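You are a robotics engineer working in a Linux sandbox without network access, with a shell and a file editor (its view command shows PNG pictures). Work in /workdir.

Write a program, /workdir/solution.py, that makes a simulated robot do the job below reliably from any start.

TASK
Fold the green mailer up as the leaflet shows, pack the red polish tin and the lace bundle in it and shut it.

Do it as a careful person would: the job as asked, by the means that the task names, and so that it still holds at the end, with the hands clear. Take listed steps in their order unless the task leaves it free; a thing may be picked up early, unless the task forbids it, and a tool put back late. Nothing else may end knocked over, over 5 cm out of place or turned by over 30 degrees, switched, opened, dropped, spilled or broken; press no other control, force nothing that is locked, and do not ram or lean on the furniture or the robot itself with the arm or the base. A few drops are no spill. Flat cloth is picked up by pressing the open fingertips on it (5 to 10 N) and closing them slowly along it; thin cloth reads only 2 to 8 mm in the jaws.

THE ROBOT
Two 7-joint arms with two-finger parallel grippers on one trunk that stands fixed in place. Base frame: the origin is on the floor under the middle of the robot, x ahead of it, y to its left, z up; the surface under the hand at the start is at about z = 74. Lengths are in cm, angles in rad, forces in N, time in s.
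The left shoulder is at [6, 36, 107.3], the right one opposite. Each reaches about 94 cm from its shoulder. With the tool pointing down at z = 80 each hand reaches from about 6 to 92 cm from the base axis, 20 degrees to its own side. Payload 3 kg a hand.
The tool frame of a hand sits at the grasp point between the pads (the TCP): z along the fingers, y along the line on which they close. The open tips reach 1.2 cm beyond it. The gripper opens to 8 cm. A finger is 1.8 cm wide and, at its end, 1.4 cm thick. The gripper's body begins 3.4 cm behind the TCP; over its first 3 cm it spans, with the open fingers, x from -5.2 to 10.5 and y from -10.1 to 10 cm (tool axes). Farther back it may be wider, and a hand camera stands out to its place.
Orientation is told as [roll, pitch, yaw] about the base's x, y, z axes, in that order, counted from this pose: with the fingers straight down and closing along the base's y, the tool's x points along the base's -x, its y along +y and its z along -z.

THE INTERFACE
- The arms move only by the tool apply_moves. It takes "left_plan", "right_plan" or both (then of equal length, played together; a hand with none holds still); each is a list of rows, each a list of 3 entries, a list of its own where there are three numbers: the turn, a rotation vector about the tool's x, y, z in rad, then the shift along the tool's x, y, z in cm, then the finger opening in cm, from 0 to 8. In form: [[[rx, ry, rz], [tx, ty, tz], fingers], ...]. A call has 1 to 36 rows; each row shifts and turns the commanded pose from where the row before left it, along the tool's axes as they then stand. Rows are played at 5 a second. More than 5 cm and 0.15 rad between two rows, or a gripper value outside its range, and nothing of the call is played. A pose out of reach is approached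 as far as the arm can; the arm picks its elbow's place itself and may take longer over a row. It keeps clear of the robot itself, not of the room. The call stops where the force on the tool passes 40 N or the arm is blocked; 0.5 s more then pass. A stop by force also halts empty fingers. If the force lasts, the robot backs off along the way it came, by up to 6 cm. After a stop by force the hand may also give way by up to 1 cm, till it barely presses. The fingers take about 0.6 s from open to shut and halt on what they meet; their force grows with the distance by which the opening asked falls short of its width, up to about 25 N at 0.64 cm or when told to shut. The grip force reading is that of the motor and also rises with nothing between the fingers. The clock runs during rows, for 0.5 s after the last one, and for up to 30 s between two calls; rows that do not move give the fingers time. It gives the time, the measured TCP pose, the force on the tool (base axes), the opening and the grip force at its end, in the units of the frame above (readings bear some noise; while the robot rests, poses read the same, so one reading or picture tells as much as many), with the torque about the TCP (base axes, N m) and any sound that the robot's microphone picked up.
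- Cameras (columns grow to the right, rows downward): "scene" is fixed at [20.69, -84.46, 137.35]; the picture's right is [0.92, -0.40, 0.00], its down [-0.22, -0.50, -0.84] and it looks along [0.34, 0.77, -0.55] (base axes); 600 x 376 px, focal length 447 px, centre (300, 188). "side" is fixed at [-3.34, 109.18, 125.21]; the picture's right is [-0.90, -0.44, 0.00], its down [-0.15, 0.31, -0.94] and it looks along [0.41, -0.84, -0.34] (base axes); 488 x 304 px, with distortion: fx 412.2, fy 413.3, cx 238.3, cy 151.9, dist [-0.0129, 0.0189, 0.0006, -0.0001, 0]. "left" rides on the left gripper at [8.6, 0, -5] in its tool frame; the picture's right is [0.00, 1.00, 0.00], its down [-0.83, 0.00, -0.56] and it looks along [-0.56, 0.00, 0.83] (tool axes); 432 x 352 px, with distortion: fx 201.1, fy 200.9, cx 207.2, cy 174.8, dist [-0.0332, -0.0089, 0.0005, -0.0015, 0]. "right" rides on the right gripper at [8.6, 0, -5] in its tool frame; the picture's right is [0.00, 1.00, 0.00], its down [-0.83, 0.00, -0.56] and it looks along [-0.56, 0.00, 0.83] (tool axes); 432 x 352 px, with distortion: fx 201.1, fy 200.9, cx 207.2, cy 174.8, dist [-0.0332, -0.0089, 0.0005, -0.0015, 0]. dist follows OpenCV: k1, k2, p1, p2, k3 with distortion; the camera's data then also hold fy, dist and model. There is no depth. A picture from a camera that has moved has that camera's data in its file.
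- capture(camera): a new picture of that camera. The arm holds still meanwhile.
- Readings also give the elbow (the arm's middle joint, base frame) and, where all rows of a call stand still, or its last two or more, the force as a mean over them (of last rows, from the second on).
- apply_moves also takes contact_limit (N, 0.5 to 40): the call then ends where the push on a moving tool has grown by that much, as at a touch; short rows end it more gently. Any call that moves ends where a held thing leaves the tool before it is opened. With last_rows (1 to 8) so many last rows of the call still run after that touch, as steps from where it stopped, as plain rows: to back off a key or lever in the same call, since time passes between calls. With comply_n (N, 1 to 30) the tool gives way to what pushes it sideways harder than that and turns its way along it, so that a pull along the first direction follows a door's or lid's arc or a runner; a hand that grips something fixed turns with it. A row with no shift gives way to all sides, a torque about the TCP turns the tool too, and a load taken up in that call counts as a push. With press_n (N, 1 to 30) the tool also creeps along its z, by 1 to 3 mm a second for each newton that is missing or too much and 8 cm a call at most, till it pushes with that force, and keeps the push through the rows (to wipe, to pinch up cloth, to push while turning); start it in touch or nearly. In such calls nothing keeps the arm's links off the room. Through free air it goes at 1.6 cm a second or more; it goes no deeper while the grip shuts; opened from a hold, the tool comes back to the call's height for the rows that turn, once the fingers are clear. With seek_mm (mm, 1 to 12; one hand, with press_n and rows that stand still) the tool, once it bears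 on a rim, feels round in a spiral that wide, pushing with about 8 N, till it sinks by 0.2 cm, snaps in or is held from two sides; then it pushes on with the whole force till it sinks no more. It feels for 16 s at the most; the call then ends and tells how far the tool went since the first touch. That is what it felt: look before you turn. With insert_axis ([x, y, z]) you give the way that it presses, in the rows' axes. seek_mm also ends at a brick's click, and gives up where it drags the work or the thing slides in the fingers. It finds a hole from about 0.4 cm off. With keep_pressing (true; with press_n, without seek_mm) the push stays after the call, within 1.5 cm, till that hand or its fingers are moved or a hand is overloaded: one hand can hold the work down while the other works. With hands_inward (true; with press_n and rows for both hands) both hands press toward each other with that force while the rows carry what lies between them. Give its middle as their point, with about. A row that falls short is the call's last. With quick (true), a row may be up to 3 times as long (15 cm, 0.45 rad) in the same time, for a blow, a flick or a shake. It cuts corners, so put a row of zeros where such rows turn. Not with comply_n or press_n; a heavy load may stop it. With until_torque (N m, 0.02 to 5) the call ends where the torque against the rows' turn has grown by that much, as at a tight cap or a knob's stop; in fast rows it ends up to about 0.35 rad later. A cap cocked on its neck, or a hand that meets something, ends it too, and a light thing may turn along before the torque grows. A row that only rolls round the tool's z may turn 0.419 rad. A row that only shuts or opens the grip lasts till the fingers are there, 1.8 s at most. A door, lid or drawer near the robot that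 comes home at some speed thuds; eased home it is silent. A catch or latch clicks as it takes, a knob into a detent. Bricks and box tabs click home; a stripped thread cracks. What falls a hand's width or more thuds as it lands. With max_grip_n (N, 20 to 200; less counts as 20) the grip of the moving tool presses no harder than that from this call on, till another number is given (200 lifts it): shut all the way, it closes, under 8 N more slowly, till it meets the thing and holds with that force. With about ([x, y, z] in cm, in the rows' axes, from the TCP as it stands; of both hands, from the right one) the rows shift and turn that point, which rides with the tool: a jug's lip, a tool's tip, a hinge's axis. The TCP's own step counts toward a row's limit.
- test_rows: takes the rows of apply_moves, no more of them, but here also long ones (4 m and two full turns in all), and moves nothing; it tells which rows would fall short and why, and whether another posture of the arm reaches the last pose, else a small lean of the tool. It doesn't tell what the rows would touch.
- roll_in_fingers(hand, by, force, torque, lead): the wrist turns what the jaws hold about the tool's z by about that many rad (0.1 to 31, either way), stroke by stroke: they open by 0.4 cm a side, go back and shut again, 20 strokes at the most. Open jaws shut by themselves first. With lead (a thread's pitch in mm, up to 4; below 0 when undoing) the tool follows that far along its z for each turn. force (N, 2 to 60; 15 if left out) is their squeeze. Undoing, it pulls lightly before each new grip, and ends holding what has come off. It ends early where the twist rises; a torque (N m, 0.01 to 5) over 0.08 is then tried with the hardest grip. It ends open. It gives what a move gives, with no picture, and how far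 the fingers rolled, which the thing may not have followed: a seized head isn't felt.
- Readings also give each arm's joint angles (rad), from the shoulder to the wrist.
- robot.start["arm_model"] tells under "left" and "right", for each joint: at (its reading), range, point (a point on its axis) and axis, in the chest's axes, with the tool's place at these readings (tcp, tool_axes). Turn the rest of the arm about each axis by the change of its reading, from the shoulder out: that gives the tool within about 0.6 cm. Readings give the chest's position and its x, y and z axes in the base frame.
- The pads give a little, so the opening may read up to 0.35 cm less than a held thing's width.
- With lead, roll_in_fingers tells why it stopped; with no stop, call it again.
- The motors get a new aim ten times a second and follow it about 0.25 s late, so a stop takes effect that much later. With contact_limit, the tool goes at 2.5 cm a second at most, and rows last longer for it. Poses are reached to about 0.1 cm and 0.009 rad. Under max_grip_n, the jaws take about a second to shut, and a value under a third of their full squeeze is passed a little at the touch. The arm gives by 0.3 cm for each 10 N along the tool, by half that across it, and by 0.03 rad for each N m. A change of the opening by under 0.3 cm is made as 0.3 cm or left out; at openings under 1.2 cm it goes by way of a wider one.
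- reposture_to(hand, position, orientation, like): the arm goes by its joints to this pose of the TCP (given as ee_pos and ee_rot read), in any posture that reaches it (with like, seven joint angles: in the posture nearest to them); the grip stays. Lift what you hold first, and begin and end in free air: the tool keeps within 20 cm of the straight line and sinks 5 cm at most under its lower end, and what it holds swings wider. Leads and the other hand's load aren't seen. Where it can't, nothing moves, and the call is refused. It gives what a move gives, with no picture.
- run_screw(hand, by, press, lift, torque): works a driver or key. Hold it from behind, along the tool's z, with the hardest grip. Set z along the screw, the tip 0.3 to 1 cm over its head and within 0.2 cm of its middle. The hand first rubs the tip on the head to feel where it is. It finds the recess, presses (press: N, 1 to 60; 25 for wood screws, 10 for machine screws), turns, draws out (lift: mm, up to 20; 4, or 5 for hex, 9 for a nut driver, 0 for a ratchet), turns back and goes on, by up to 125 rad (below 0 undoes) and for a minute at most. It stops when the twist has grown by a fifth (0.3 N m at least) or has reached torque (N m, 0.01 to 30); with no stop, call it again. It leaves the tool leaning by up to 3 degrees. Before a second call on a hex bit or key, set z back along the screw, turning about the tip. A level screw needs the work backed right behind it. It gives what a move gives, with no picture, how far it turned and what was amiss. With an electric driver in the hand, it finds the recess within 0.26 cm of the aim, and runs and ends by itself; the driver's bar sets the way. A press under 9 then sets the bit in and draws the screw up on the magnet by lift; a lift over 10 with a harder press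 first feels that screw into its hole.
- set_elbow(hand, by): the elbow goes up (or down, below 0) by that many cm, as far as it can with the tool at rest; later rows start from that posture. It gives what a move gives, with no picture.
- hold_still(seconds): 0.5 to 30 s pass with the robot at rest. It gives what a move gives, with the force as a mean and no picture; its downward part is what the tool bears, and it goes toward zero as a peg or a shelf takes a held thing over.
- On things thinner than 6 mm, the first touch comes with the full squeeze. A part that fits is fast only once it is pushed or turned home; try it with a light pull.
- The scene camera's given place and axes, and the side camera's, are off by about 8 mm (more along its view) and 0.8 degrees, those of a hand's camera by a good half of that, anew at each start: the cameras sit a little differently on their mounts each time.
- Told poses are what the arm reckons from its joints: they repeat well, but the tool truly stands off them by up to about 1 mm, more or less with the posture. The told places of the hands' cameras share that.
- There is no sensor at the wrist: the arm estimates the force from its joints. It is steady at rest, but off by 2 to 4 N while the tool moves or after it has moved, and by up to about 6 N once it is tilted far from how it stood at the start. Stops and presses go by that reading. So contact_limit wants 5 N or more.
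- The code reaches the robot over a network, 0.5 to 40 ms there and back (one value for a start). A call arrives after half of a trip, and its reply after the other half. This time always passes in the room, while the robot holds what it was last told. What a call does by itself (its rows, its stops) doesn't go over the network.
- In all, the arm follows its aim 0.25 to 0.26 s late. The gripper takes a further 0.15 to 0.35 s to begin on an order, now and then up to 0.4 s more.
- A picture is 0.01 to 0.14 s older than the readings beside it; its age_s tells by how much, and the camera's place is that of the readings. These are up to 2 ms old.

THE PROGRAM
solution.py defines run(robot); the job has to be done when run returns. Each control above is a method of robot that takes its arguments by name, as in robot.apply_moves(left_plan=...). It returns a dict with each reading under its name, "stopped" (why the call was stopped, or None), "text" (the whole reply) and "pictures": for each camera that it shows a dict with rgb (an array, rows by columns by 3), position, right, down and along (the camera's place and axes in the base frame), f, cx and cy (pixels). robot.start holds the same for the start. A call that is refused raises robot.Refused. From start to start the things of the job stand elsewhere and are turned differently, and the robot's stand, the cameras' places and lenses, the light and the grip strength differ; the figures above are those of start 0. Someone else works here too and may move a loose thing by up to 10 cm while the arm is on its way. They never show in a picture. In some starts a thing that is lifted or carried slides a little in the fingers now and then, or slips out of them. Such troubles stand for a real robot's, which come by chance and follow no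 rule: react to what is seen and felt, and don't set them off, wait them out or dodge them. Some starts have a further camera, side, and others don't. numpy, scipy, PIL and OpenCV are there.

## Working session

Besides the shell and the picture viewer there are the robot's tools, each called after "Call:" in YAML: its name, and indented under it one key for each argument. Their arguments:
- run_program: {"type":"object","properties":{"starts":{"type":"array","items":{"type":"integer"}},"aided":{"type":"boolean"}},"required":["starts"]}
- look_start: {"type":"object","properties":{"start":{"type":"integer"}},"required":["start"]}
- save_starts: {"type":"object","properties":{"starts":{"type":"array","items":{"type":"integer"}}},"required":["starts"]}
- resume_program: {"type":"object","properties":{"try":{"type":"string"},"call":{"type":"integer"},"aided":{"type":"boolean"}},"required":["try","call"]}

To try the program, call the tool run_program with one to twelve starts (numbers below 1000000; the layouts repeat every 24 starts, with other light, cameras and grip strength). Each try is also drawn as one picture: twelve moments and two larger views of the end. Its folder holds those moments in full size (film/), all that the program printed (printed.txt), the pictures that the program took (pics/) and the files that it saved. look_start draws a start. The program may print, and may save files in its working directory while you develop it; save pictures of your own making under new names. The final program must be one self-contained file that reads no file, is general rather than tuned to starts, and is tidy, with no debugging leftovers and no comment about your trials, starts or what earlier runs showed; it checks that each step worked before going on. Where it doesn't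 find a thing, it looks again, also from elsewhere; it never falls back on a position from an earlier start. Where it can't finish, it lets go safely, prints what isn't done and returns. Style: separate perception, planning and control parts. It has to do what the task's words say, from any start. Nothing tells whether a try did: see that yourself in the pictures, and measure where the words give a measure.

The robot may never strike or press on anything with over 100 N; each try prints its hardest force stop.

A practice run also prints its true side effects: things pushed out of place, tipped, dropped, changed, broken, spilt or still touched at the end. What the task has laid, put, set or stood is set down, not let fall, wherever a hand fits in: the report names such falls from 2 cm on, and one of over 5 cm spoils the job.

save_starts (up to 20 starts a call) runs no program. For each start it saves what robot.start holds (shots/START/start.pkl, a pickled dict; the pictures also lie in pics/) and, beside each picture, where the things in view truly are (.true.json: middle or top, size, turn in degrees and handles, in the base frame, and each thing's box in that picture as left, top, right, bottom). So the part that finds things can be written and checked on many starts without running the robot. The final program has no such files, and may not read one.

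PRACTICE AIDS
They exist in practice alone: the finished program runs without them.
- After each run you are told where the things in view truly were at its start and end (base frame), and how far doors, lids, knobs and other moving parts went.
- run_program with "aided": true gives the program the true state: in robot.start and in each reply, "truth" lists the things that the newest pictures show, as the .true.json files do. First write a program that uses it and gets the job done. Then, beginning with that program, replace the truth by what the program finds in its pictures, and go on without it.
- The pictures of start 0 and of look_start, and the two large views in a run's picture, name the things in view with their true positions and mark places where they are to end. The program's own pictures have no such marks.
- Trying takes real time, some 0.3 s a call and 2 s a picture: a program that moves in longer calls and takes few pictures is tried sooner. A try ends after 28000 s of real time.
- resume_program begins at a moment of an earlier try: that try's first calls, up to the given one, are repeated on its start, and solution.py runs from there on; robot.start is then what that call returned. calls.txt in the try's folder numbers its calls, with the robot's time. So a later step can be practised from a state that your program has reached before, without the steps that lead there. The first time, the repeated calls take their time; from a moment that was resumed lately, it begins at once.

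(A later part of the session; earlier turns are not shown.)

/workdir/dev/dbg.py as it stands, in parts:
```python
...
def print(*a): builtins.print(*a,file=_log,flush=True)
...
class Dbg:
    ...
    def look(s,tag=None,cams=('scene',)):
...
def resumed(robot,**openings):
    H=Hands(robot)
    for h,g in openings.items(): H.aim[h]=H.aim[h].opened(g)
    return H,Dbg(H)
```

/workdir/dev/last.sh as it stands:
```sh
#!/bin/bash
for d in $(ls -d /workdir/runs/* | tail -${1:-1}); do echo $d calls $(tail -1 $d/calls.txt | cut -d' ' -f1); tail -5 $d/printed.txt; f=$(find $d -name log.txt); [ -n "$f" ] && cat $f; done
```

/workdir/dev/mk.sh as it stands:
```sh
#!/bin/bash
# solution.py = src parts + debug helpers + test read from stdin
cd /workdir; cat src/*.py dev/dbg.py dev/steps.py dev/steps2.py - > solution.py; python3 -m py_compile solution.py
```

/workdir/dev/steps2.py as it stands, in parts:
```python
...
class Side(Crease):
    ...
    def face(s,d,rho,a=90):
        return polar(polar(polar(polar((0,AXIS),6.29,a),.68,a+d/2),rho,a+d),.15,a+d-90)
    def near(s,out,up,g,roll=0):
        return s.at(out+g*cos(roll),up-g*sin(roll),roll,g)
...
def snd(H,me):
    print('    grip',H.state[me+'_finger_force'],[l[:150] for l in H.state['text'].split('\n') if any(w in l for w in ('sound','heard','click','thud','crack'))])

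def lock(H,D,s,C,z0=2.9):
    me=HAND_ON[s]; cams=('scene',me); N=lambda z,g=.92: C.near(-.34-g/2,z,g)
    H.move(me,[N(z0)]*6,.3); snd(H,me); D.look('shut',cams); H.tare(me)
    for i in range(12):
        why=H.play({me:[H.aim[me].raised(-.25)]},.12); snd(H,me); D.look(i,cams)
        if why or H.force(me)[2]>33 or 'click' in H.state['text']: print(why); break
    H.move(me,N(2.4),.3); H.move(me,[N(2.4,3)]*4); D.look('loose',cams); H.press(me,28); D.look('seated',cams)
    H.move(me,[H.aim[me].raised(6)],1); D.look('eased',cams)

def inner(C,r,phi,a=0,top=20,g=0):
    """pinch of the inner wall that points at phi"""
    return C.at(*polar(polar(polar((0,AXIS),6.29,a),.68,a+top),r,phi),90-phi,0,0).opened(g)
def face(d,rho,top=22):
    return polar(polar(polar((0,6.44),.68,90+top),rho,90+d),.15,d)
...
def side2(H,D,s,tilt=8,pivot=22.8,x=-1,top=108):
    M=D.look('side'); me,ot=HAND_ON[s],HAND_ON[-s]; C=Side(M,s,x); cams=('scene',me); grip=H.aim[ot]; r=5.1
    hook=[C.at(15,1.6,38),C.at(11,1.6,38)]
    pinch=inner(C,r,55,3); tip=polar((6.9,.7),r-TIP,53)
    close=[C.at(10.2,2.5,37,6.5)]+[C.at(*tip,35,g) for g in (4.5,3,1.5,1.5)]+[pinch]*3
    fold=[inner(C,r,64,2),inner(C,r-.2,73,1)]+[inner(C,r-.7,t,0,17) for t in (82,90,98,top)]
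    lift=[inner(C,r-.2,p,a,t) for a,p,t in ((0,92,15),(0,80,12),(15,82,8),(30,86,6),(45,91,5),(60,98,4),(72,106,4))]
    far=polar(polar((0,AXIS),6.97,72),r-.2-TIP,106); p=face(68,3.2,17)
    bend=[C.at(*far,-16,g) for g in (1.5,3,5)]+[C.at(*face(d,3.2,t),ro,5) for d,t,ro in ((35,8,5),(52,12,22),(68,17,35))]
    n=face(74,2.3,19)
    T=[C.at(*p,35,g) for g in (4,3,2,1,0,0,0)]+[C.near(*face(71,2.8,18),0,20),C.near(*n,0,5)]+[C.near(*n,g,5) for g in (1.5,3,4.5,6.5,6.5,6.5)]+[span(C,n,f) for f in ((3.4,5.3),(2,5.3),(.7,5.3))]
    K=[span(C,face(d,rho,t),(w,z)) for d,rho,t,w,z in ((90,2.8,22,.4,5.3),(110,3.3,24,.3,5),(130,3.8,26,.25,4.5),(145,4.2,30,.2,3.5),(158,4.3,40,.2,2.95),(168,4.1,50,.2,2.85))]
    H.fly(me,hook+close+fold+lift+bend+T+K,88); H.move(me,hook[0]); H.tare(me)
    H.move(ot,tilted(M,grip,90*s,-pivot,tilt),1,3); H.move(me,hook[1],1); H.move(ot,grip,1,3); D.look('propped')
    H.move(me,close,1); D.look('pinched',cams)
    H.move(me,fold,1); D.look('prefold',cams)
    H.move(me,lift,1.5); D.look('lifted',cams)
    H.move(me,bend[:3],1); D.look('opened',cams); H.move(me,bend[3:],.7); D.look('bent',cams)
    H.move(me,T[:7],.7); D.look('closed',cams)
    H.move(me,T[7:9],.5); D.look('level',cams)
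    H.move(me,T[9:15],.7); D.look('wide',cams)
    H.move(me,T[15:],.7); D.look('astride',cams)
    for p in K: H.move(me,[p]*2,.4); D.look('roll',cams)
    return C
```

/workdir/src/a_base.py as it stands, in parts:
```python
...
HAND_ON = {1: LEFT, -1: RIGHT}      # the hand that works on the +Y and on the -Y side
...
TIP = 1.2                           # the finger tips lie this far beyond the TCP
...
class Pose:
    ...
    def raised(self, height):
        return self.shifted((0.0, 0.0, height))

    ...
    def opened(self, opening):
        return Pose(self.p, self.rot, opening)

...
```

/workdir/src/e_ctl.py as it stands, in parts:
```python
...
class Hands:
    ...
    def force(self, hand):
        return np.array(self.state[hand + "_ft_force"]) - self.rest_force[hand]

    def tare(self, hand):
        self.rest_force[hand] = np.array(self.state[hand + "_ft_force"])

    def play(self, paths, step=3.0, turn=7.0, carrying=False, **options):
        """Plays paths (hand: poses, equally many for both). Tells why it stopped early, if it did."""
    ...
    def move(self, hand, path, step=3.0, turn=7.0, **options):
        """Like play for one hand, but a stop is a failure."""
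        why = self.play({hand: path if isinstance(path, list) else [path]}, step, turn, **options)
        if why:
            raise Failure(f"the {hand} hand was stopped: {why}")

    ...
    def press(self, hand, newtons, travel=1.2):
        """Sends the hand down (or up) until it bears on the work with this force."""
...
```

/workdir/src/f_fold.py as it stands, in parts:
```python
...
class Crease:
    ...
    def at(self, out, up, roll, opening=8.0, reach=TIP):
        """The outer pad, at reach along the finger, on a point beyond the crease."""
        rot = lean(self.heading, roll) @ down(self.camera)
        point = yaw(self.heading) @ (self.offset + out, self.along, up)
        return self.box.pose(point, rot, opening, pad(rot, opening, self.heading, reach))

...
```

```bash
cd /workdir; dev/last.sh | cut -c1-200 | grep -v 'grip .* \[\]' | sed 's/\(l[a-z][a-z]\|bw\|fw\)=[0-9]* //g'
```

```text
/workdir/runs/062_start13 calls 494
side | rbe=80 rfe=83 riw=8 row=2 rwt=6 | 52.0 10.0 z74.2 yaw0 tilt0 | L[0 0 1]/0.29 R[-1  1 -1]/0.00 t381
   fly right 0.23 0.09 [-1.75  1.37  1.95  2.44 -0.65  1.21  0.67]
propped | rbe=80 rfe=83 riw=12 row=3 rwt=9 | 52.0 10.1 z74.2 yaw0 tilt0 | L[0 3 2]/0.29 R[-1 -1  0]/7.99 t395
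pinched | rbe=80 rfe=83 riw=29 row=6 rwt=18 | 52.0 9.8 z74.3 yaw0 tilt1 | L[ 1 -3  1]/0.29 R[-2  5  1]/0.29 t397
prefold | rbe=80 rfe=83 riw=85 rwt=20 | 52.0 10.0 z74.2 yaw0 tilt0 | L[1 0 1]/0.29 R[0 0 2]/0.29 t400
lifted | rbe=88 rfe=88 riw=27 row=71 rwt=8 | 52.0 10.0 z74.4 yaw0 tilt1 | L[-2  2  3]/0.29 R[ 1 -3 -1]/0.29 t403
opened | rbe=86 rfe=87 riw=52 row=58 rwt=13 | 52.0 10.0 z74.3 yaw0 tilt1 | L[0 2 1]/0.29 R[ 0 -2  0]/4.97 t404
bent | rbe=88 rfe=88 riw=74 row=75 rwt=21 | 52.0 10.1 z74.2 yaw0 tilt0 | L[0 2 0]/0.29 R[ 1 -3  1]/4.97 t407
closed | rbe=88 rfe=88 riw=76 row=75 rwt=21 | 52.0 10.1 z74.2 yaw0 tilt0 | L[0 2 0]/0.29 R[-2 -1  3]/0.00 t409
level | rbe=87 rfe=88 riw=82 row=66 rwt=22 | 52.0 10.1 z74.2 yaw0 tilt0 | L[2 1 0]/0.29 R[-1 -1  1]/0.00 t410
wide | rbe=87 rfe=88 riw=82 row=67 rwt=21 | 52.0 10.1 z74.2 yaw0 tilt0 | L[1 2 0]/0.29 R[-1 -2  0]/6.48 t413
astride | rbe=89 rfe=89 riw=70 row=82 rwt=18 | 52.0 10.1 z74.2 yaw0 tilt0 | L[2 1 0]/0.29 R[ 1 -2  1]/4.03 t415
roll | rbe=89 rfe=89 riw=75 row=87 rwt=20 | 52.0 10.1 z74.2 yaw0 tilt0 | L[0 2 0]/0.29 R[-1 -1  2]/4.00 t416
roll | rbe=90 rfe=90 riw=87 row=90 rwt=24 | 52.0 10.1 z74.2 yaw0 tilt0 | L[1 0 0]/0.29 R[ 0 -1  2]/4.00 t417
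roll | rbe=89 rfe=89 riw=108 row=87 rwt=23 | 52.0 10.1 z74.2 yaw0 tilt0 | L[0 1 0]/0.29 R[ 0 -2  2]/3.56 t419
roll | rbe=89 rfe=89 riw=123 row=88 rwt=23 | 52.0 10.1 z74.2 yaw0 tilt0 | L[0 1 0]/0.29 R[1 0 2]/2.99 t421
roll | rbe=90 rfe=90 riw=135 row=90 rwt=23 | 52.0 10.0 z74.1 yaw0 tilt0 | L[ 0  0 -1]/0.29 R[-1  1  1]/2.23 t422
roll | rbe=90 rfe=90 riw=133 row=90 rwt=30 | 51.9 9.9 z74.2 yaw0 tilt0 | L[ 2 -2 -1]/0.29 R[0 3 0]/1.91 t423
shut | rbe=90 rfe=90 riw=126 row=90 rwt=48 | 51.9 9.9 z74.2 yaw0 tilt0 | L[ 2 -2  0]/0.29 R[0 3 0]/1.22 t426
0 | rbe=90 rfe=90 riw=123 row=90 rwt=54 | 52.0 10.0 z74.1 yaw0 tilt0 | L[ 1 -1 -1]/0.29 R[ 0 -1  2]/1.08 t427
1 | rbe=90 rfe=90 riw=122 row=90 rwt=55 | 52.0 10.0 z74.2 yaw0 tilt0 | L[ 1 -1 -1]/0.29 R[ 1 -1  4]/1.04 t428
2 | rbe=90 rfe=90 riw=121 row=90 rwt=57 | 52.0 10.0 z74.1 yaw0 tilt0 | L[1 0 0]/0.29 R[-2 -5  7]/1.01 t430
3 | rbe=90 rfe=90 riw=120 row=90 rwt=58 | 52.0 10.0 z74.2 yaw0 tilt0 | L[ 2 -1 -1]/0.29 R[-1 -4 12]/1.01 t431
4 | rbe=90 rfe=90 riw=117 row=90 rwt=61 | 52.0 10.0 z74.2 yaw0 tilt0 | L[ 2  0 -1]/0.29 R[-3 -6 16]/1.04 t432
5 | rbe=90 rfe=90 riw=108 row=90 rwt=70 | 52.0 10.0 z74.2 yaw0 tilt0 | L[ 2 -1 -1]/0.29 R[-5 -7 20]/1.12 t433
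6 | rbe=90 rfe=90 riw=108 row=90 rwt=70 | 52.0 10.0 z74.2 yaw0 tilt0 | L[ 2  0 -1]/0.29 R[-6 -9 27]/1.12 t434
7 | rbe=90 rfe=90 riw=108 row=90 rwt=70 | 52.0 10.0 z74.2 yaw0 tilt0 | L[ 2  0 -2]/0.29 R[ -7 -10  32]/1.12 t435
8 | rbe=90 rfe=90 riw=113 row=90 rwt=66 | 52.0 10.1 z74.2 yaw0 tilt0 | L[ 2  3 -1]/0.29 R[-2 -6  4]/0.97 t437
stopped in row 3 (right hand): the force on the tool passed its limit at 42 N (the readings are from after the stop); the commanded pose is now the measured one
loose | rbe=90 rfe=90 riw=108 row=89 rwt=58 | 52.0 10.1 z74.2 yaw0 tilt0 | L[2 2 0]/0.29 R[-1 -5  1]/2.95 t439
seated | rbe=89 rfe=89 riw=80 row=89 rwt=86 | 52.0 10.1 z74.2 yaw0 tilt0 | L[ 3  2 -1]/0.29 R[-3 -5 20]/2.95 t442
eased | rbe=86 rfe=86 riw=74 row=52 rwt=44 | 52.0 10.1 z74.2 yaw0 tilt0 | L[2 4 1]/0.29 R[-1 -5  0]/2.95 t443
```

```bash
cd /workdir
python3 - <<'E'
s=open('dev/steps2.py').read()
s=s.replace("p=face(68,3.2,17)","p=face(68,1.9,17)").replace("[C.at(*face(d,3.2,t),ro,5) for d,t,ro in ((35,8,5),(52,12,22),(68,17,35))]","[C.at(*face(d,rho,t),ro,5) for d,rho,t,ro in ((25,2.4,8,5),(48,2,12,22),(68,1.9,17,35))]")
s=s.replace("n=face(74,2.3,19)","n=face(76,1.5,19)").replace("face(71,2.8,18)","face(72,1.7,18)").replace("(1.5,3,4.5,6.5,6.5,6.5)","(1.5,3,4.5,6,6,6)").replace("r-.7,t,0,17","r-1,t,0,17")
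i=s.index('def lock('); j=s.index('def inner(')
s=s[:i]+'''def lock(H,D,s,C,z0=3):
    me=HAND_ON[s]; cams=('scene',me); N=lambda z,g=0: C.near(-.8,z,.92).opened(g)
    H.move(me,[N(z0)]*6,.3,max_grip_n=20); snd(H,me); D.look('shut',cams); H.tare(me)
    def push(n):
        for i in range(12):
            if H.force(me)[2]>n or 'click' in H.state['text']: break
            why=H.play({me:[H.aim[me].raised(-np.clip((n+2-H.force(me)[2])/40,.12,.4))]},.1); snd(H,me); D.look(i,cams)
            if why: print(why); break
    push(29); why=H.play({me:[H.aim[me].opened(.92)]*4}); print(why); snd(H,me); D.look('light',cams)
    push(33)
    H.move(me,N(2.4,.92),.3); H.move(me,[N(2.4,3)]*4); D.look('loose',cams); H.press(me,28); D.look('seated',cams)
    H.move(me,[H.aim[me].raised(6)],1); D.look('eased',cams)

'''+s[j:]
open('dev/steps2.py','w').write(s)
E
dev/mk.sh <<'E'
@guarded
def run(robot):
    H,D=resumed(robot,left=0,right=0)
    C=side2(H,D,-1,11,9.98,top=106); lock(H,D,-1,C)
E
```

```text
(no output)
```

Call:
resume_program:
  try: "059_start13"
  call: 397
  aided: true

```text
start 13: the program ran to its end; ended at 442 s after 95 calls; force stops 0; side effects: wm box front is still touched; wm box right inner is still touched; picture: runs/063_start13/film.png
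truly, at the start (base frame, cm): green mailer middle [51.3, 9.3, 74.1], turned -83.0 degrees; red polish tin middle [58.0, 37.8, 75.0], turned -47.0 degrees; green mailer inside top [51.7, 9.4, 74.3], turned -83.0 degrees; lace bundle middle [46.5, -24.9, 74.8], turned -71.0 degrees; green mailer right back ear middle [61.3, -1.5, 74.1], turned to 0.0 degrees (shut 90.0, open 0.0); green mailer right inner wall middle [53.7, -10.4, 74.1], turned to 0.0 degrees (shut 90.0, open 0.0); green mailer right wall top middle [53.3, -7.0, 74.1], turned to 0.0 degrees (shut 90.0, open 0.0); green mailer right lid wing middle [70.0, 0.5, 74.1], turned to 0.0 degrees (shut 90.0, open 0.0); green mailer right outer wall middle [52.8, -3.6, 74.1], turned to -0.0 degrees (shut 90.0, open 0.0); green mailer left inner wall middle [48.8, 29.1, 74.1], turned to 0.0 degrees (shut 90.0, open 0.0); green mailer left wall top middle [49.2, 25.7, 74.1], turned to 0.0 degrees (shut 90.0, open 0.0); green mailer left back ear middle [58.4, 22.3, 74.1], turned to 0.0 degrees (shut 90.0, open 0.0); green mailer left outer wall middle [49.7, 22.2, 74.1], turned to -0.0 degrees (shut 90.0, open 0.0); leaflet middle [84.8, -32.5, 87.3], turned -77.0 degrees; green mailer left lid wing middle [67.3, 22.4, 74.1], turned to 0.0 degrees (shut 90.0, open 0.0); green mailer right front ear middle [44.1, -3.6, 74.1], turned to -0.0 degrees (shut 90.0, open 0.0)
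truly, at the end (base frame, cm): green mailer middle [52.0, 10.1, 74.2], turned -90.0 degrees; green mailer inside top [52.4, 10.1, 74.3], turned -90.0 degrees; lace bundle middle [46.5, -24.9, 74.8], turned -71.0 degrees; green mailer right inner wall middle [52.1, 0.8, 80.4], turned to 73.5 degrees (shut 90.0, open 0.0); green mailer right wall top middle [52.1, -2.4, 80.2], turned to 43.9 degrees (shut 90.0, open 0.0); green mailer right front ear middle [48.9, 0.5, 77.2], turned to 87.5 degrees (shut 90.0, open 0.0); green mailer right outer wall middle [52.1, -1.1, 77.0], turned to 63.7 degrees (shut 90.0, open 0.0); green mailer left inner wall middle [52.0, 19.2, 77.4], turned to 91.1 degrees (shut 90.0, open 0.0); green mailer left outer wall middle [52.0, 19.9, 77.4], turned to 89.6 degrees (shut 90.0, open 0.0); green mailer left wall top middle [52.1, 19.6, 80.5], turned to 88.3 degrees (shut 90.0, open 0.0); green mailer right back ear middle [55.3, 0.5, 77.2], turned to 87.0 degrees (shut 90.0, open 0.0); green mailer front wall middle [46.4, 10.1, 77.3], turned to 89.7 degrees (shut 90.0, open 0.0); green mailer right lid wing middle [57.9, -0.9, 86.0], turned to 0.5 degrees (shut 90.0, open 0.0); green mailer left back ear middle [55.3, 19.6, 77.2], turned to 89.5 degrees (shut 90.0, open 0.0); green mailer lid middle [57.9, 10.1, 85.9], turned to 0.8 degrees (shut 90.0, open 0.0); green mailer back wall middle [57.8, 10.1, 77.3], turned to 88.7 degrees (shut 90.0, open 0.0)
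truly, parts that move: green mailer right back ear turns from 90 (shut) to 0 (open) degrees: 0 at the start, 0 to 90.1 on the way, 87 at the end; green mailer right inner wall turns from 90 (shut) to 0 (open) degrees: 0 at the start, 0 to 134.8 on the way, 73.5 at the end; green mailer right wall top turns from 90 (shut) to 0 (open) degrees: 0 at the start, 0 to 82 on the way, 43.9 at the end; green mailer right lid wing turns from 90 (shut) to 0 (open) degrees: 0 at the start, 0 to 0.5 on the way, 0.5 at the end; green mailer right outer wall turns from 90 (shut) to 0 (open) degrees: -0 at the start, -0.9 to 90.5 on the way, 63.7 at the end; green mailer left inner wall turns from 90 (shut) to 0 (open) degrees: 0 at the start, 0 to 91.1 on the way, 91.1 at the end; green mailer left wall top turns from 90 (shut) to 0 (open) degrees: 0 at the start, 0 to 88.3 on the way, 88.3 at the end; green mailer left back ear turns from 90 (shut) to 0 (open) degrees: 0 at the start, 0 to 89.5 on the way, 89.5 at the end
```

```bash
cd /workdir; dev/last.sh | cut -c1-200 | grep -v 'grip .* \[\]' | sed 's/\(l[a-z][a-z]\|bw\|fw\|r[bf]e\)=[0-9]* //g'
```

```text
/workdir/runs/063_start13 calls 492
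side | riw=8 row=2 rwt=6 | 52.0 10.0 z74.2 yaw0 tilt0 | L[0 0 1]/0.29 R[-1  1 -1]/0.00 t381
   fly right 0.19 0.09 [-1.75  1.37  1.95  2.44 -0.65  1.21  0.67]
propped | riw=12 row=3 rwt=9 | 52.0 10.1 z74.2 yaw0 tilt0 | L[0 2 0]/0.29 R[ 0  1 -1]/7.99 t394
pinched | riw=29 row=5 rwt=18 | 52.0 9.8 z74.3 yaw0 tilt1 | L[ 1 -3  0]/0.29 R[-2  4 -1]/0.29 t396
prefold | riw=94 rwt=13 | 52.1 10.0 z74.2 yaw0 tilt0 | L[ 0 -1  0]/0.29 R[-3  2  7]/0.29 t399
lifted | riw=27 row=72 rwt=7 | 52.1 10.0 z74.3 yaw0 tilt1 | L[0 2 1]/0.29 R[ 0  0 -2]/0.29 t402
opened | riw=58 row=55 rwt=13 | 52.1 10.0 z74.3 yaw0 tilt1 | L[-1  2  1]/0.29 R[-1  2 -1]/4.97 t404
bent | riw=87 row=66 rwt=22 | 52.1 10.1 z74.2 yaw0 tilt0 | L[ 0  2 -1]/0.29 R[ 0 -1  0]/4.97 t406
closed | riw=88 row=66 rwt=21 | 52.1 10.1 z74.2 yaw0 tilt0 | L[1 2 0]/0.29 R[0 0 1]/0.00 t408
level | riw=88 row=62 rwt=21 | 52.1 10.1 z74.2 yaw0 tilt0 | L[0 2 0]/0.29 R[0 0 0]/0.00 t409
wide | riw=91 row=58 rwt=21 | 52.1 10.1 z74.2 yaw0 tilt0 | L[0 2 0]/0.29 R[-1  2 -1]/5.98 t412
astride | riw=75 row=83 rwt=16 | 52.1 10.1 z74.2 yaw0 tilt0 | L[-1  3  0]/0.29 R[ 0 -2  1]/3.31 t414
roll | riw=77 row=89 rwt=18 | 52.1 10.1 z74.2 yaw0 tilt0 | L[0 1 0]/0.29 R[0 0 2]/3.92 t415
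roll | riw=91 row=89 rwt=22 | 52.1 10.1 z74.2 yaw0 tilt0 | L[0 1 0]/0.29 R[-1  1  2]/3.92 t416
roll | riw=108 row=89 rwt=24 | 52.1 10.1 z74.2 yaw0 tilt0 | L[0 0 0]/0.29 R[0 0 0]/3.56 t418
roll | riw=124 row=89 rwt=23 | 52.1 10.1 z74.2 yaw0 tilt0 | L[-1  1  0]/0.29 R[-1  0  2]/3.02 t419
roll | riw=135 row=90 rwt=23 | 52.1 10.1 z74.2 yaw0 tilt0 | L[0 0 0]/0.29 R[-1  2  2]/2.27 t420
roll | riw=132 row=90 rwt=32 | 52.1 10.0 z74.2 yaw0 tilt0 | L[ 0 -2  0]/0.29 R[-2  4  0]/1.87 t421
shut | riw=125 row=90 rwt=50 | 52.1 10.0 z74.2 yaw0 tilt0 | L[2 0 1]/0.29 R[-1  3 -2]/1.12 t423
0 | riw=122 row=90 rwt=57 | 52.1 10.1 z74.2 yaw0 tilt0 | L[2 1 0]/0.29 R[ 0 -2  6]/0.90 t425
1 | riw=120 row=90 rwt=59 | 52.1 10.1 z74.2 yaw0 tilt0 | L[2 2 0]/0.29 R[-2 -5 17]/0.90 t426
2 | riw=120 row=90 rwt=60 | 52.1 10.1 z74.2 yaw0 tilt0 | L[ 3  3 -1]/0.29 R[-4 -7 23]/0.90 t427
3 | riw=119 row=90 rwt=60 | 52.1 10.1 z74.2 yaw0 tilt0 | L[ 3  3 -1]/0.29 R[-4 -8 25]/0.90 t428
4 | riw=119 row=90 rwt=60 | 52.1 10.1 z74.2 yaw0 tilt0 | L[ 2  3 -1]/0.29 R[-2 -6 26]/0.90 t429
5 | riw=119 row=90 rwt=61 | 52.1 10.1 z74.2 yaw0 tilt0 | L[3 4 0]/0.29 R[-3 -8 30]/0.90 t430
None
light | riw=121 row=90 rwt=57 | 52.1 10.1 z74.2 yaw0 tilt0 | L[1 0 0]/0.29 R[-1 -2  4]/1.01 t432
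0 | riw=108 row=90 rwt=70 | 52.1 10.1 z74.2 yaw0 tilt0 | L[ 2  2 -2]/0.29 R[ -4 -10  38]/1.15 t433
loose | riw=103 row=90 rwt=64 | 52.0 10.1 z74.2 yaw0 tilt0 | L[ 0  2 -1]/0.29 R[ 0 -3  4]/3.06 t437
seated | riw=84 row=90 rwt=82 | 52.0 10.1 z74.2 yaw0 tilt0 | L[ 1  3 -2]/0.29 R[-2 -7 27]/3.02 t440
eased | riw=74 row=64 rwt=44 | 52.0 10.1 z74.2 yaw0 tilt0 | L[1 1 0]/0.29 R[ 0 -2  1]/3.02 t442
```

```bash
cd /workdir
python3 - <<'E'
s=open('dev/steps2.py').read()
s=s.replace("p=face(68,1.9,17)","p=face(66,2.8,17)").replace("((25,2.4,8,5),(48,2,12,22),(68,1.9,17,35))","((25,3,8,5),(48,2.8,12,22),(66,2.8,17,35))")
s=s.replace("n=face(76,1.5,19)","n=face(73,2,19)").replace("face(72,1.7,18)","face(70,2.4,18)").replace("(1.5,3,4.5,6,6,6)","(2,4,6,7,7,7)").replace("((3.4,5.3),(2,5.3),(.7,5.3))","((4.2,5.2),(2.4,5.2),(.7,5.3))")
s=s.replace("(60,98,4),(72,106,4))","(60,97,4),(75,104,4),(87,112,4))").replace("6.97,72),r-.2-TIP,106)","6.97,87),r-.2-TIP,112)").replace("C.at(*far,-16,g)","C.at(*far,-22,g)")
i=s.index('def lock('); j=s.index('def inner(')
s=s[:i]+'''def lock(H,D,s,C,z0=3):
    me=HAND_ON[s]; cams=('scene',me); N=lambda z,g=0: C.near(-.8,z,.92).opened(g); W=lambda z: C.near(-1.8,z,2)
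    def push(n):
        for i in range(12):
            if H.force(me)[2]>n or 'click' in H.state['text']: break
            why=H.play({me:[H.aim[me].raised(-np.clip((n+2-H.force(me)[2])/40,.12,.4))]},.1); snd(H,me); D.look(i,cams)
            if why: print(why); break
    H.move(me,W(2.9),.3); H.tare(me); push(24); H.move(me,W(2.5),.3); D.look('eased',cams)
    H.move(me,[N(2.55,1.5),N(2.6)]+[N(2.6)]*6,.3); snd(H,me); D.look('shut',cams); H.tare(me)
    push(28)
    H.move(me,N(2.2),.3); H.move(me,[N(2.2,3)]*4); D.look('loose',cams); push(26); D.look('seated',cams)
    H.move(me,[H.aim[me].raised(6)],1); D.look('eased',cams)

'''+s[j:]
open('dev/steps2.py','w').write(s)
E
dev/mk.sh <<'E'
@guarded
def run(robot):
    H,D=resumed(robot,left=0,right=0)
    C=side2(H,D,-1,11,9.98,top=106); lock(H,D,-1,C)
E
```

```text
(no output)
```

Call:
resume_program:
  try: "059_start13"
  call: 397
  aided: true

```text
start 13: the program ran to its end; ended at 451 s after 120 calls; force stops 0; side effects: wm box front is still touched; wm box right roll is still touched; picture: runs/064_start13/film.png
truly, at the start (base frame, cm): green mailer middle [51.3, 9.3, 74.1], turned -83.0 degrees; red polish tin middle [58.0, 37.8, 75.0], turned -47.0 degrees; green mailer inside top [51.7, 9.4, 74.3], turned -83.0 degrees; lace bundle middle [46.5, -24.9, 74.8], turned -71.0 degrees; green mailer right back ear middle [61.3, -1.5, 74.1], turned to 0.0 degrees (shut 90.0, open 0.0); green mailer right inner wall middle [53.7, -10.4, 74.1], turned to 0.0 degrees (shut 90.0, open 0.0); green mailer right wall top middle [53.3, -7.0, 74.1], turned to 0.0 degrees (shut 90.0, open 0.0); green mailer right lid wing middle [70.0, 0.5, 74.1], turned to 0.0 degrees (shut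 90.0, open 0.0); green mailer right outer wall middle [52.8, -3.6, 74.1], turned to -0.0 degrees (shut 90.0, open 0.0); green mailer left inner wall middle [48.8, 29.1, 74.1], turned to 0.0 degrees (shut 90.0, open 0.0); green mailer left wall top middle [49.2, 25.7, 74.1], turned to 0.0 degrees (shut 90.0, open 0.0); green mailer left back ear middle [58.4, 22.3, 74.1], turned to 0.0 degrees (shut 90.0, open 0.0); green mailer left outer wall middle [49.7, 22.2, 74.1], turned to -0.0 degrees (shut 90.0, open 0.0); leaflet middle [84.8, -32.5, 87.3], turned -77.0 degrees; green mailer left lid wing middle [67.3, 22.4, 74.1], turned to 0.0 degrees (shut 90.0, open 0.0); green mailer right front ear middle [44.1, -3.6, 74.1], turned to -0.0 degrees (shut 90.0, open 0.0)
truly, at the end (base frame, cm): green mailer middle [52.0, 10.1, 74.2], turned -90.0 degrees; green mailer inside top [52.4, 10.1, 74.3], turned -90.0 degrees; lace bundle middle [46.5, -24.9, 74.8], turned -71.0 degrees; green mailer right wall top middle [52.0, -0.9, 80.6], turned to 45.0 degrees (shut 90.0, open 0.0); green mailer right inner wall middle [52.0, 2.2, 79.9], turned to 75.9 degrees (shut 90.0, open 0.0); green mailer right outer wall middle [52.0, -0.4, 77.2], turned to 77.5 degrees (shut 90.0, open 0.0); green mailer right front ear middle [48.8, 0.6, 77.2], turned to 88.6 degrees (shut 90.0, open 0.0); green mailer left inner wall middle [52.0, 19.3, 77.4], turned to 91.1 degrees (shut 90.0, open 0.0); green mailer right back ear middle [55.2, 0.6, 77.2], turned to 88.3 degrees (shut 90.0, open 0.0); green mailer left outer wall middle [52.0, 20.0, 77.3], turned to 89.6 degrees (shut 90.0, open 0.0); green mailer left wall top middle [52.0, 19.6, 80.5], turned to 88.3 degrees (shut 90.0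, open 0.0); green mailer front wall middle [46.3, 10.1, 77.3], turned to 89.8 degrees (shut 90.0, open 0.0); green mailer right lid wing middle [57.8, -0.9, 86.0], turned to 0.5 degrees (shut 90.0, open 0.0); green mailer left back ear middle [55.2, 19.6, 77.2], turned to 89.5 degrees (shut 90.0, open 0.0); green mailer lid middle [57.8, 10.1, 85.9], turned to 0.8 degrees (shut 90.0, open 0.0); green mailer back wall middle [57.7, 10.1, 77.3], turned to 88.7 degrees (shut 90.0, open 0.0)
truly, parts that move: green mailer right back ear turns from 90 (shut) to 0 (open) degrees: 0 at the start, 0 to 90.1 on the way, 88.3 at the end; green mailer right inner wall turns from 90 (shut) to 0 (open) degrees: 0 at the start, 0 to 134.8 on the way, 75.9 at the end; green mailer right wall top turns from 90 (shut) to 0 (open) degrees: 0 at the start, 0 to 83.8 on the way, 45 at the end; green mailer right lid wing turns from 90 (shut) to 0 (open) degrees: 0 at the start, 0 to 0.5 on the way, 0.5 at the end; green mailer right outer wall turns from 90 (shut) to 0 (open) degrees: -0 at the start, -0 to 90.5 on the way, 77.5 at the end; green mailer left inner wall turns from 90 (shut) to 0 (open) degrees: 0 at the start, 0 to 91.1 on the way, 91.1 at the end; green mailer left wall top turns from 90 (shut) to 0 (open) degrees: 0 at the start, 0 to 88.3 on the way, 88.3 at the end; green mailer left back ear turns from 90 (shut) to 0 (open) degrees: 0 at the start, 0 to 89.5 on the way, 89.5 at the end
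```

```bash
cd /workdir; dev/last.sh | cut -c1-200 | grep -v 'grip .* \[\]' | sed 's/\(l[a-z][a-z]\|bw\|fw\|r[bf]e\)=[0-9]* //g'
```

```text
/workdir/runs/064_start13 calls 517
side | riw=8 row=2 rwt=6 | 52.0 10.0 z74.2 yaw0 tilt0 | L[0 0 1]/0.29 R[-1  1 -1]/0.00 t381
   fly right 0.21 0.09 [-1.75  1.37  1.95  2.44 -0.65  1.21  0.67]
propped | riw=12 row=4 rwt=9 | 52.0 10.0 z74.2 yaw0 tilt0 | L[-1  2  2]/0.29 R[ 0 -1  2]/7.99 t395
pinched | riw=28 row=7 rwt=18 | 52.0 9.9 z74.2 yaw0 tilt1 | L[ 1 -2  1]/0.29 R[-2  4  2]/0.29 t397
prefold | riw=89 rwt=17 | 52.0 10.1 z74.2 yaw0 tilt0 | L[ 2  0 -2]/0.29 R[1 1 6]/0.29 t400
lifted | riw=19 row=87 rwt=5 | 52.0 10.0 z74.4 yaw0 tilt1 | L[0 2 2]/0.29 R[ 1 -2  1]/0.29 t403
opened | riw=59 row=64 rwt=14 | 52.2 10.3 z74.6 yaw1 tilt3 | L[-1 11  3]/0.29 R[  2 -15   8]/4.97 t404
bent | riw=78 row=71 rwt=20 | 52.0 10.1 z74.2 yaw0 tilt0 | L[0 2 0]/0.29 R[ 2 -1  4]/4.97 t407
closed | riw=79 row=71 rwt=20 | 52.0 10.1 z74.2 yaw0 tilt0 | L[0 2 0]/0.29 R[0 0 3]/0.00 t409
level | riw=83 row=64 rwt=21 | 52.0 10.1 z74.2 yaw0 tilt0 | L[1 1 0]/0.29 R[ 0 -1  2]/0.00 t410
wide | riw=84 row=64 rwt=20 | 52.0 10.1 z74.2 yaw0 tilt0 | L[ 2  1 -1]/0.29 R[ 0 -1  2]/6.98 t413
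astride | riw=68 row=83 rwt=17 | 52.0 10.1 z74.2 yaw0 tilt0 | L[ 1  1 -1]/0.29 R[ 1 -2  2]/3.85 t415
roll | riw=73 row=89 rwt=19 | 52.0 10.1 z74.2 yaw0 tilt0 | L[ 1  1 -1]/0.29 R[ 0 -1  4]/3.82 t416
roll | riw=87 row=90 rwt=23 | 52.0 10.1 z74.2 yaw0 tilt0 | L[ 0  2 -1]/0.29 R[ 0 -1  4]/3.82 t417
roll | riw=106 row=89 rwt=24 | 52.0 10.1 z74.2 yaw0 tilt0 | L[ 0  1 -1]/0.29 R[ 0 -2  3]/3.53 t418
roll | riw=121 row=89 rwt=24 | 52.0 10.1 z74.2 yaw0 tilt0 | L[ 0  2 -1]/0.29 R[ 2 -1  4]/3.06 t420
roll | riw=135 row=90 rwt=23 | 52.0 10.1 z74.2 yaw0 tilt0 | L[0 2 0]/0.29 R[1 0 3]/2.23 t421
roll | riw=133 row=90 rwt=29 | 51.9 10.0 z74.2 yaw0 tilt0 | L[ 1 -1  0]/0.29 R[0 3 2]/1.94 t422
0 | riw=133 row=90 rwt=28 | 51.9 10.0 z74.1 yaw0 tilt0 | L[1 0 0]/0.29 R[ 1 -1  5]/2.09 t425
1 | riw=132 row=90 rwt=30 | 51.9 10.0 z74.1 yaw0 tilt0 | L[ 1  0 -1]/0.29 R[ 1 -2  8]/2.09 t426
2 | riw=131 row=90 rwt=31 | 51.9 10.0 z74.1 yaw0 tilt0 | L[ 2  0 -1]/0.29 R[-2 -5 19]/2.09 t428
3 | riw=131 row=90 rwt=32 | 51.9 10.0 z74.1 yaw0 tilt0 | L[ 2  0 -1]/0.29 R[-3 -7 24]/2.09 t429
4 | riw=129 row=90 rwt=34 | 51.9 10.0 z74.2 yaw0 tilt0 | L[ 2  1 -1]/0.29 R[-3 -7 26]/2.09 t430
eased | riw=131 row=90 rwt=32 | 51.9 10.0 z74.2 yaw0 tilt0 | L[ 2 -1  1]/0.29 R[ 2 -2  0]/2.02 t431
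shut | riw=123 row=90 rwt=55 | 51.9 10.0 z74.2 yaw0 tilt0 | L[-1  1  1]/0.29 R[ 2 -2  1]/0.94 t434
0 | riw=121 row=90 rwt=58 | 52.0 10.1 z74.2 yaw0 tilt0 | L[-1  2  0]/0.29 R[-2 -2  4]/0.90 t435
1 | riw=120 row=90 rwt=59 | 52.0 10.1 z74.2 yaw0 tilt0 | L[-1  3 -1]/0.29 R[-4 -5 14]/0.90 t436
2 | riw=120 row=90 rwt=60 | 51.9 10.1 z74.2 yaw0 tilt0 | L[ 0  3 -1]/0.29 R[-7 -8 23]/0.90 t438
3 | riw=119 row=90 rwt=60 | 51.9 10.1 z74.2 yaw0 tilt0 | L[-1  3 -1]/0.29 R[-3 -6 25]/0.90 t439
4 | riw=119 row=90 rwt=60 | 51.9 10.1 z74.2 yaw0 tilt0 | L[ 0  3 -1]/0.29 R[-4 -7 27]/0.90 t440
5 | riw=119 row=90 rwt=61 | 51.9 10.1 z74.2 yaw0 tilt0 | L[ 0  4 -1]/0.29 R[-4 -8 30]/0.90 t441
loose | riw=110 row=90 rwt=56 | 51.9 10.1 z74.2 yaw0 tilt0 | L[-1  3  0]/0.29 R[-1 -2  4]/3.02 t444
0 | riw=99 row=90 rwt=66 | 51.9 10.1 z74.2 yaw0 tilt0 | L[-2  4  0]/0.29 R[-1 -2 11]/3.02 t445
1 | riw=82 row=90 rwt=83 | 51.9 10.1 z74.2 yaw0 tilt0 | L[-1  3  0]/0.29 R[-2 -1 16]/3.02 t446
2 | riw=82 row=90 rwt=84 | 51.9 10.1 z74.1 yaw0 tilt0 | L[ 0  3 -1]/0.29 R[-3 -4 23]/3.02 t448
3 | riw=82 row=90 rwt=83 | 51.9 10.1 z74.1 yaw0 tilt0 | L[ 1  3 -2]/0.29 R[-4 -5 26]/2.99 t449
4 | riw=82 row=90 rwt=84 | 51.9 10.1 z74.1 yaw0 tilt0 | L[ 0  3 -1]/0.29 R[-4 -6 28]/2.99 t450
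seated | riw=82 row=90 rwt=84 | 51.9 10.1 z74.1 yaw0 tilt0 | L[ 0  3 -1]/0.29 R[-4 -6 28]/2.99 t450
eased | riw=76 row=78 rwt=45 | 52.0 10.1 z74.2 yaw0 tilt0 | L[ 0  2 -1]/0.29 R[-1 -1  0]/3.02 t451
```

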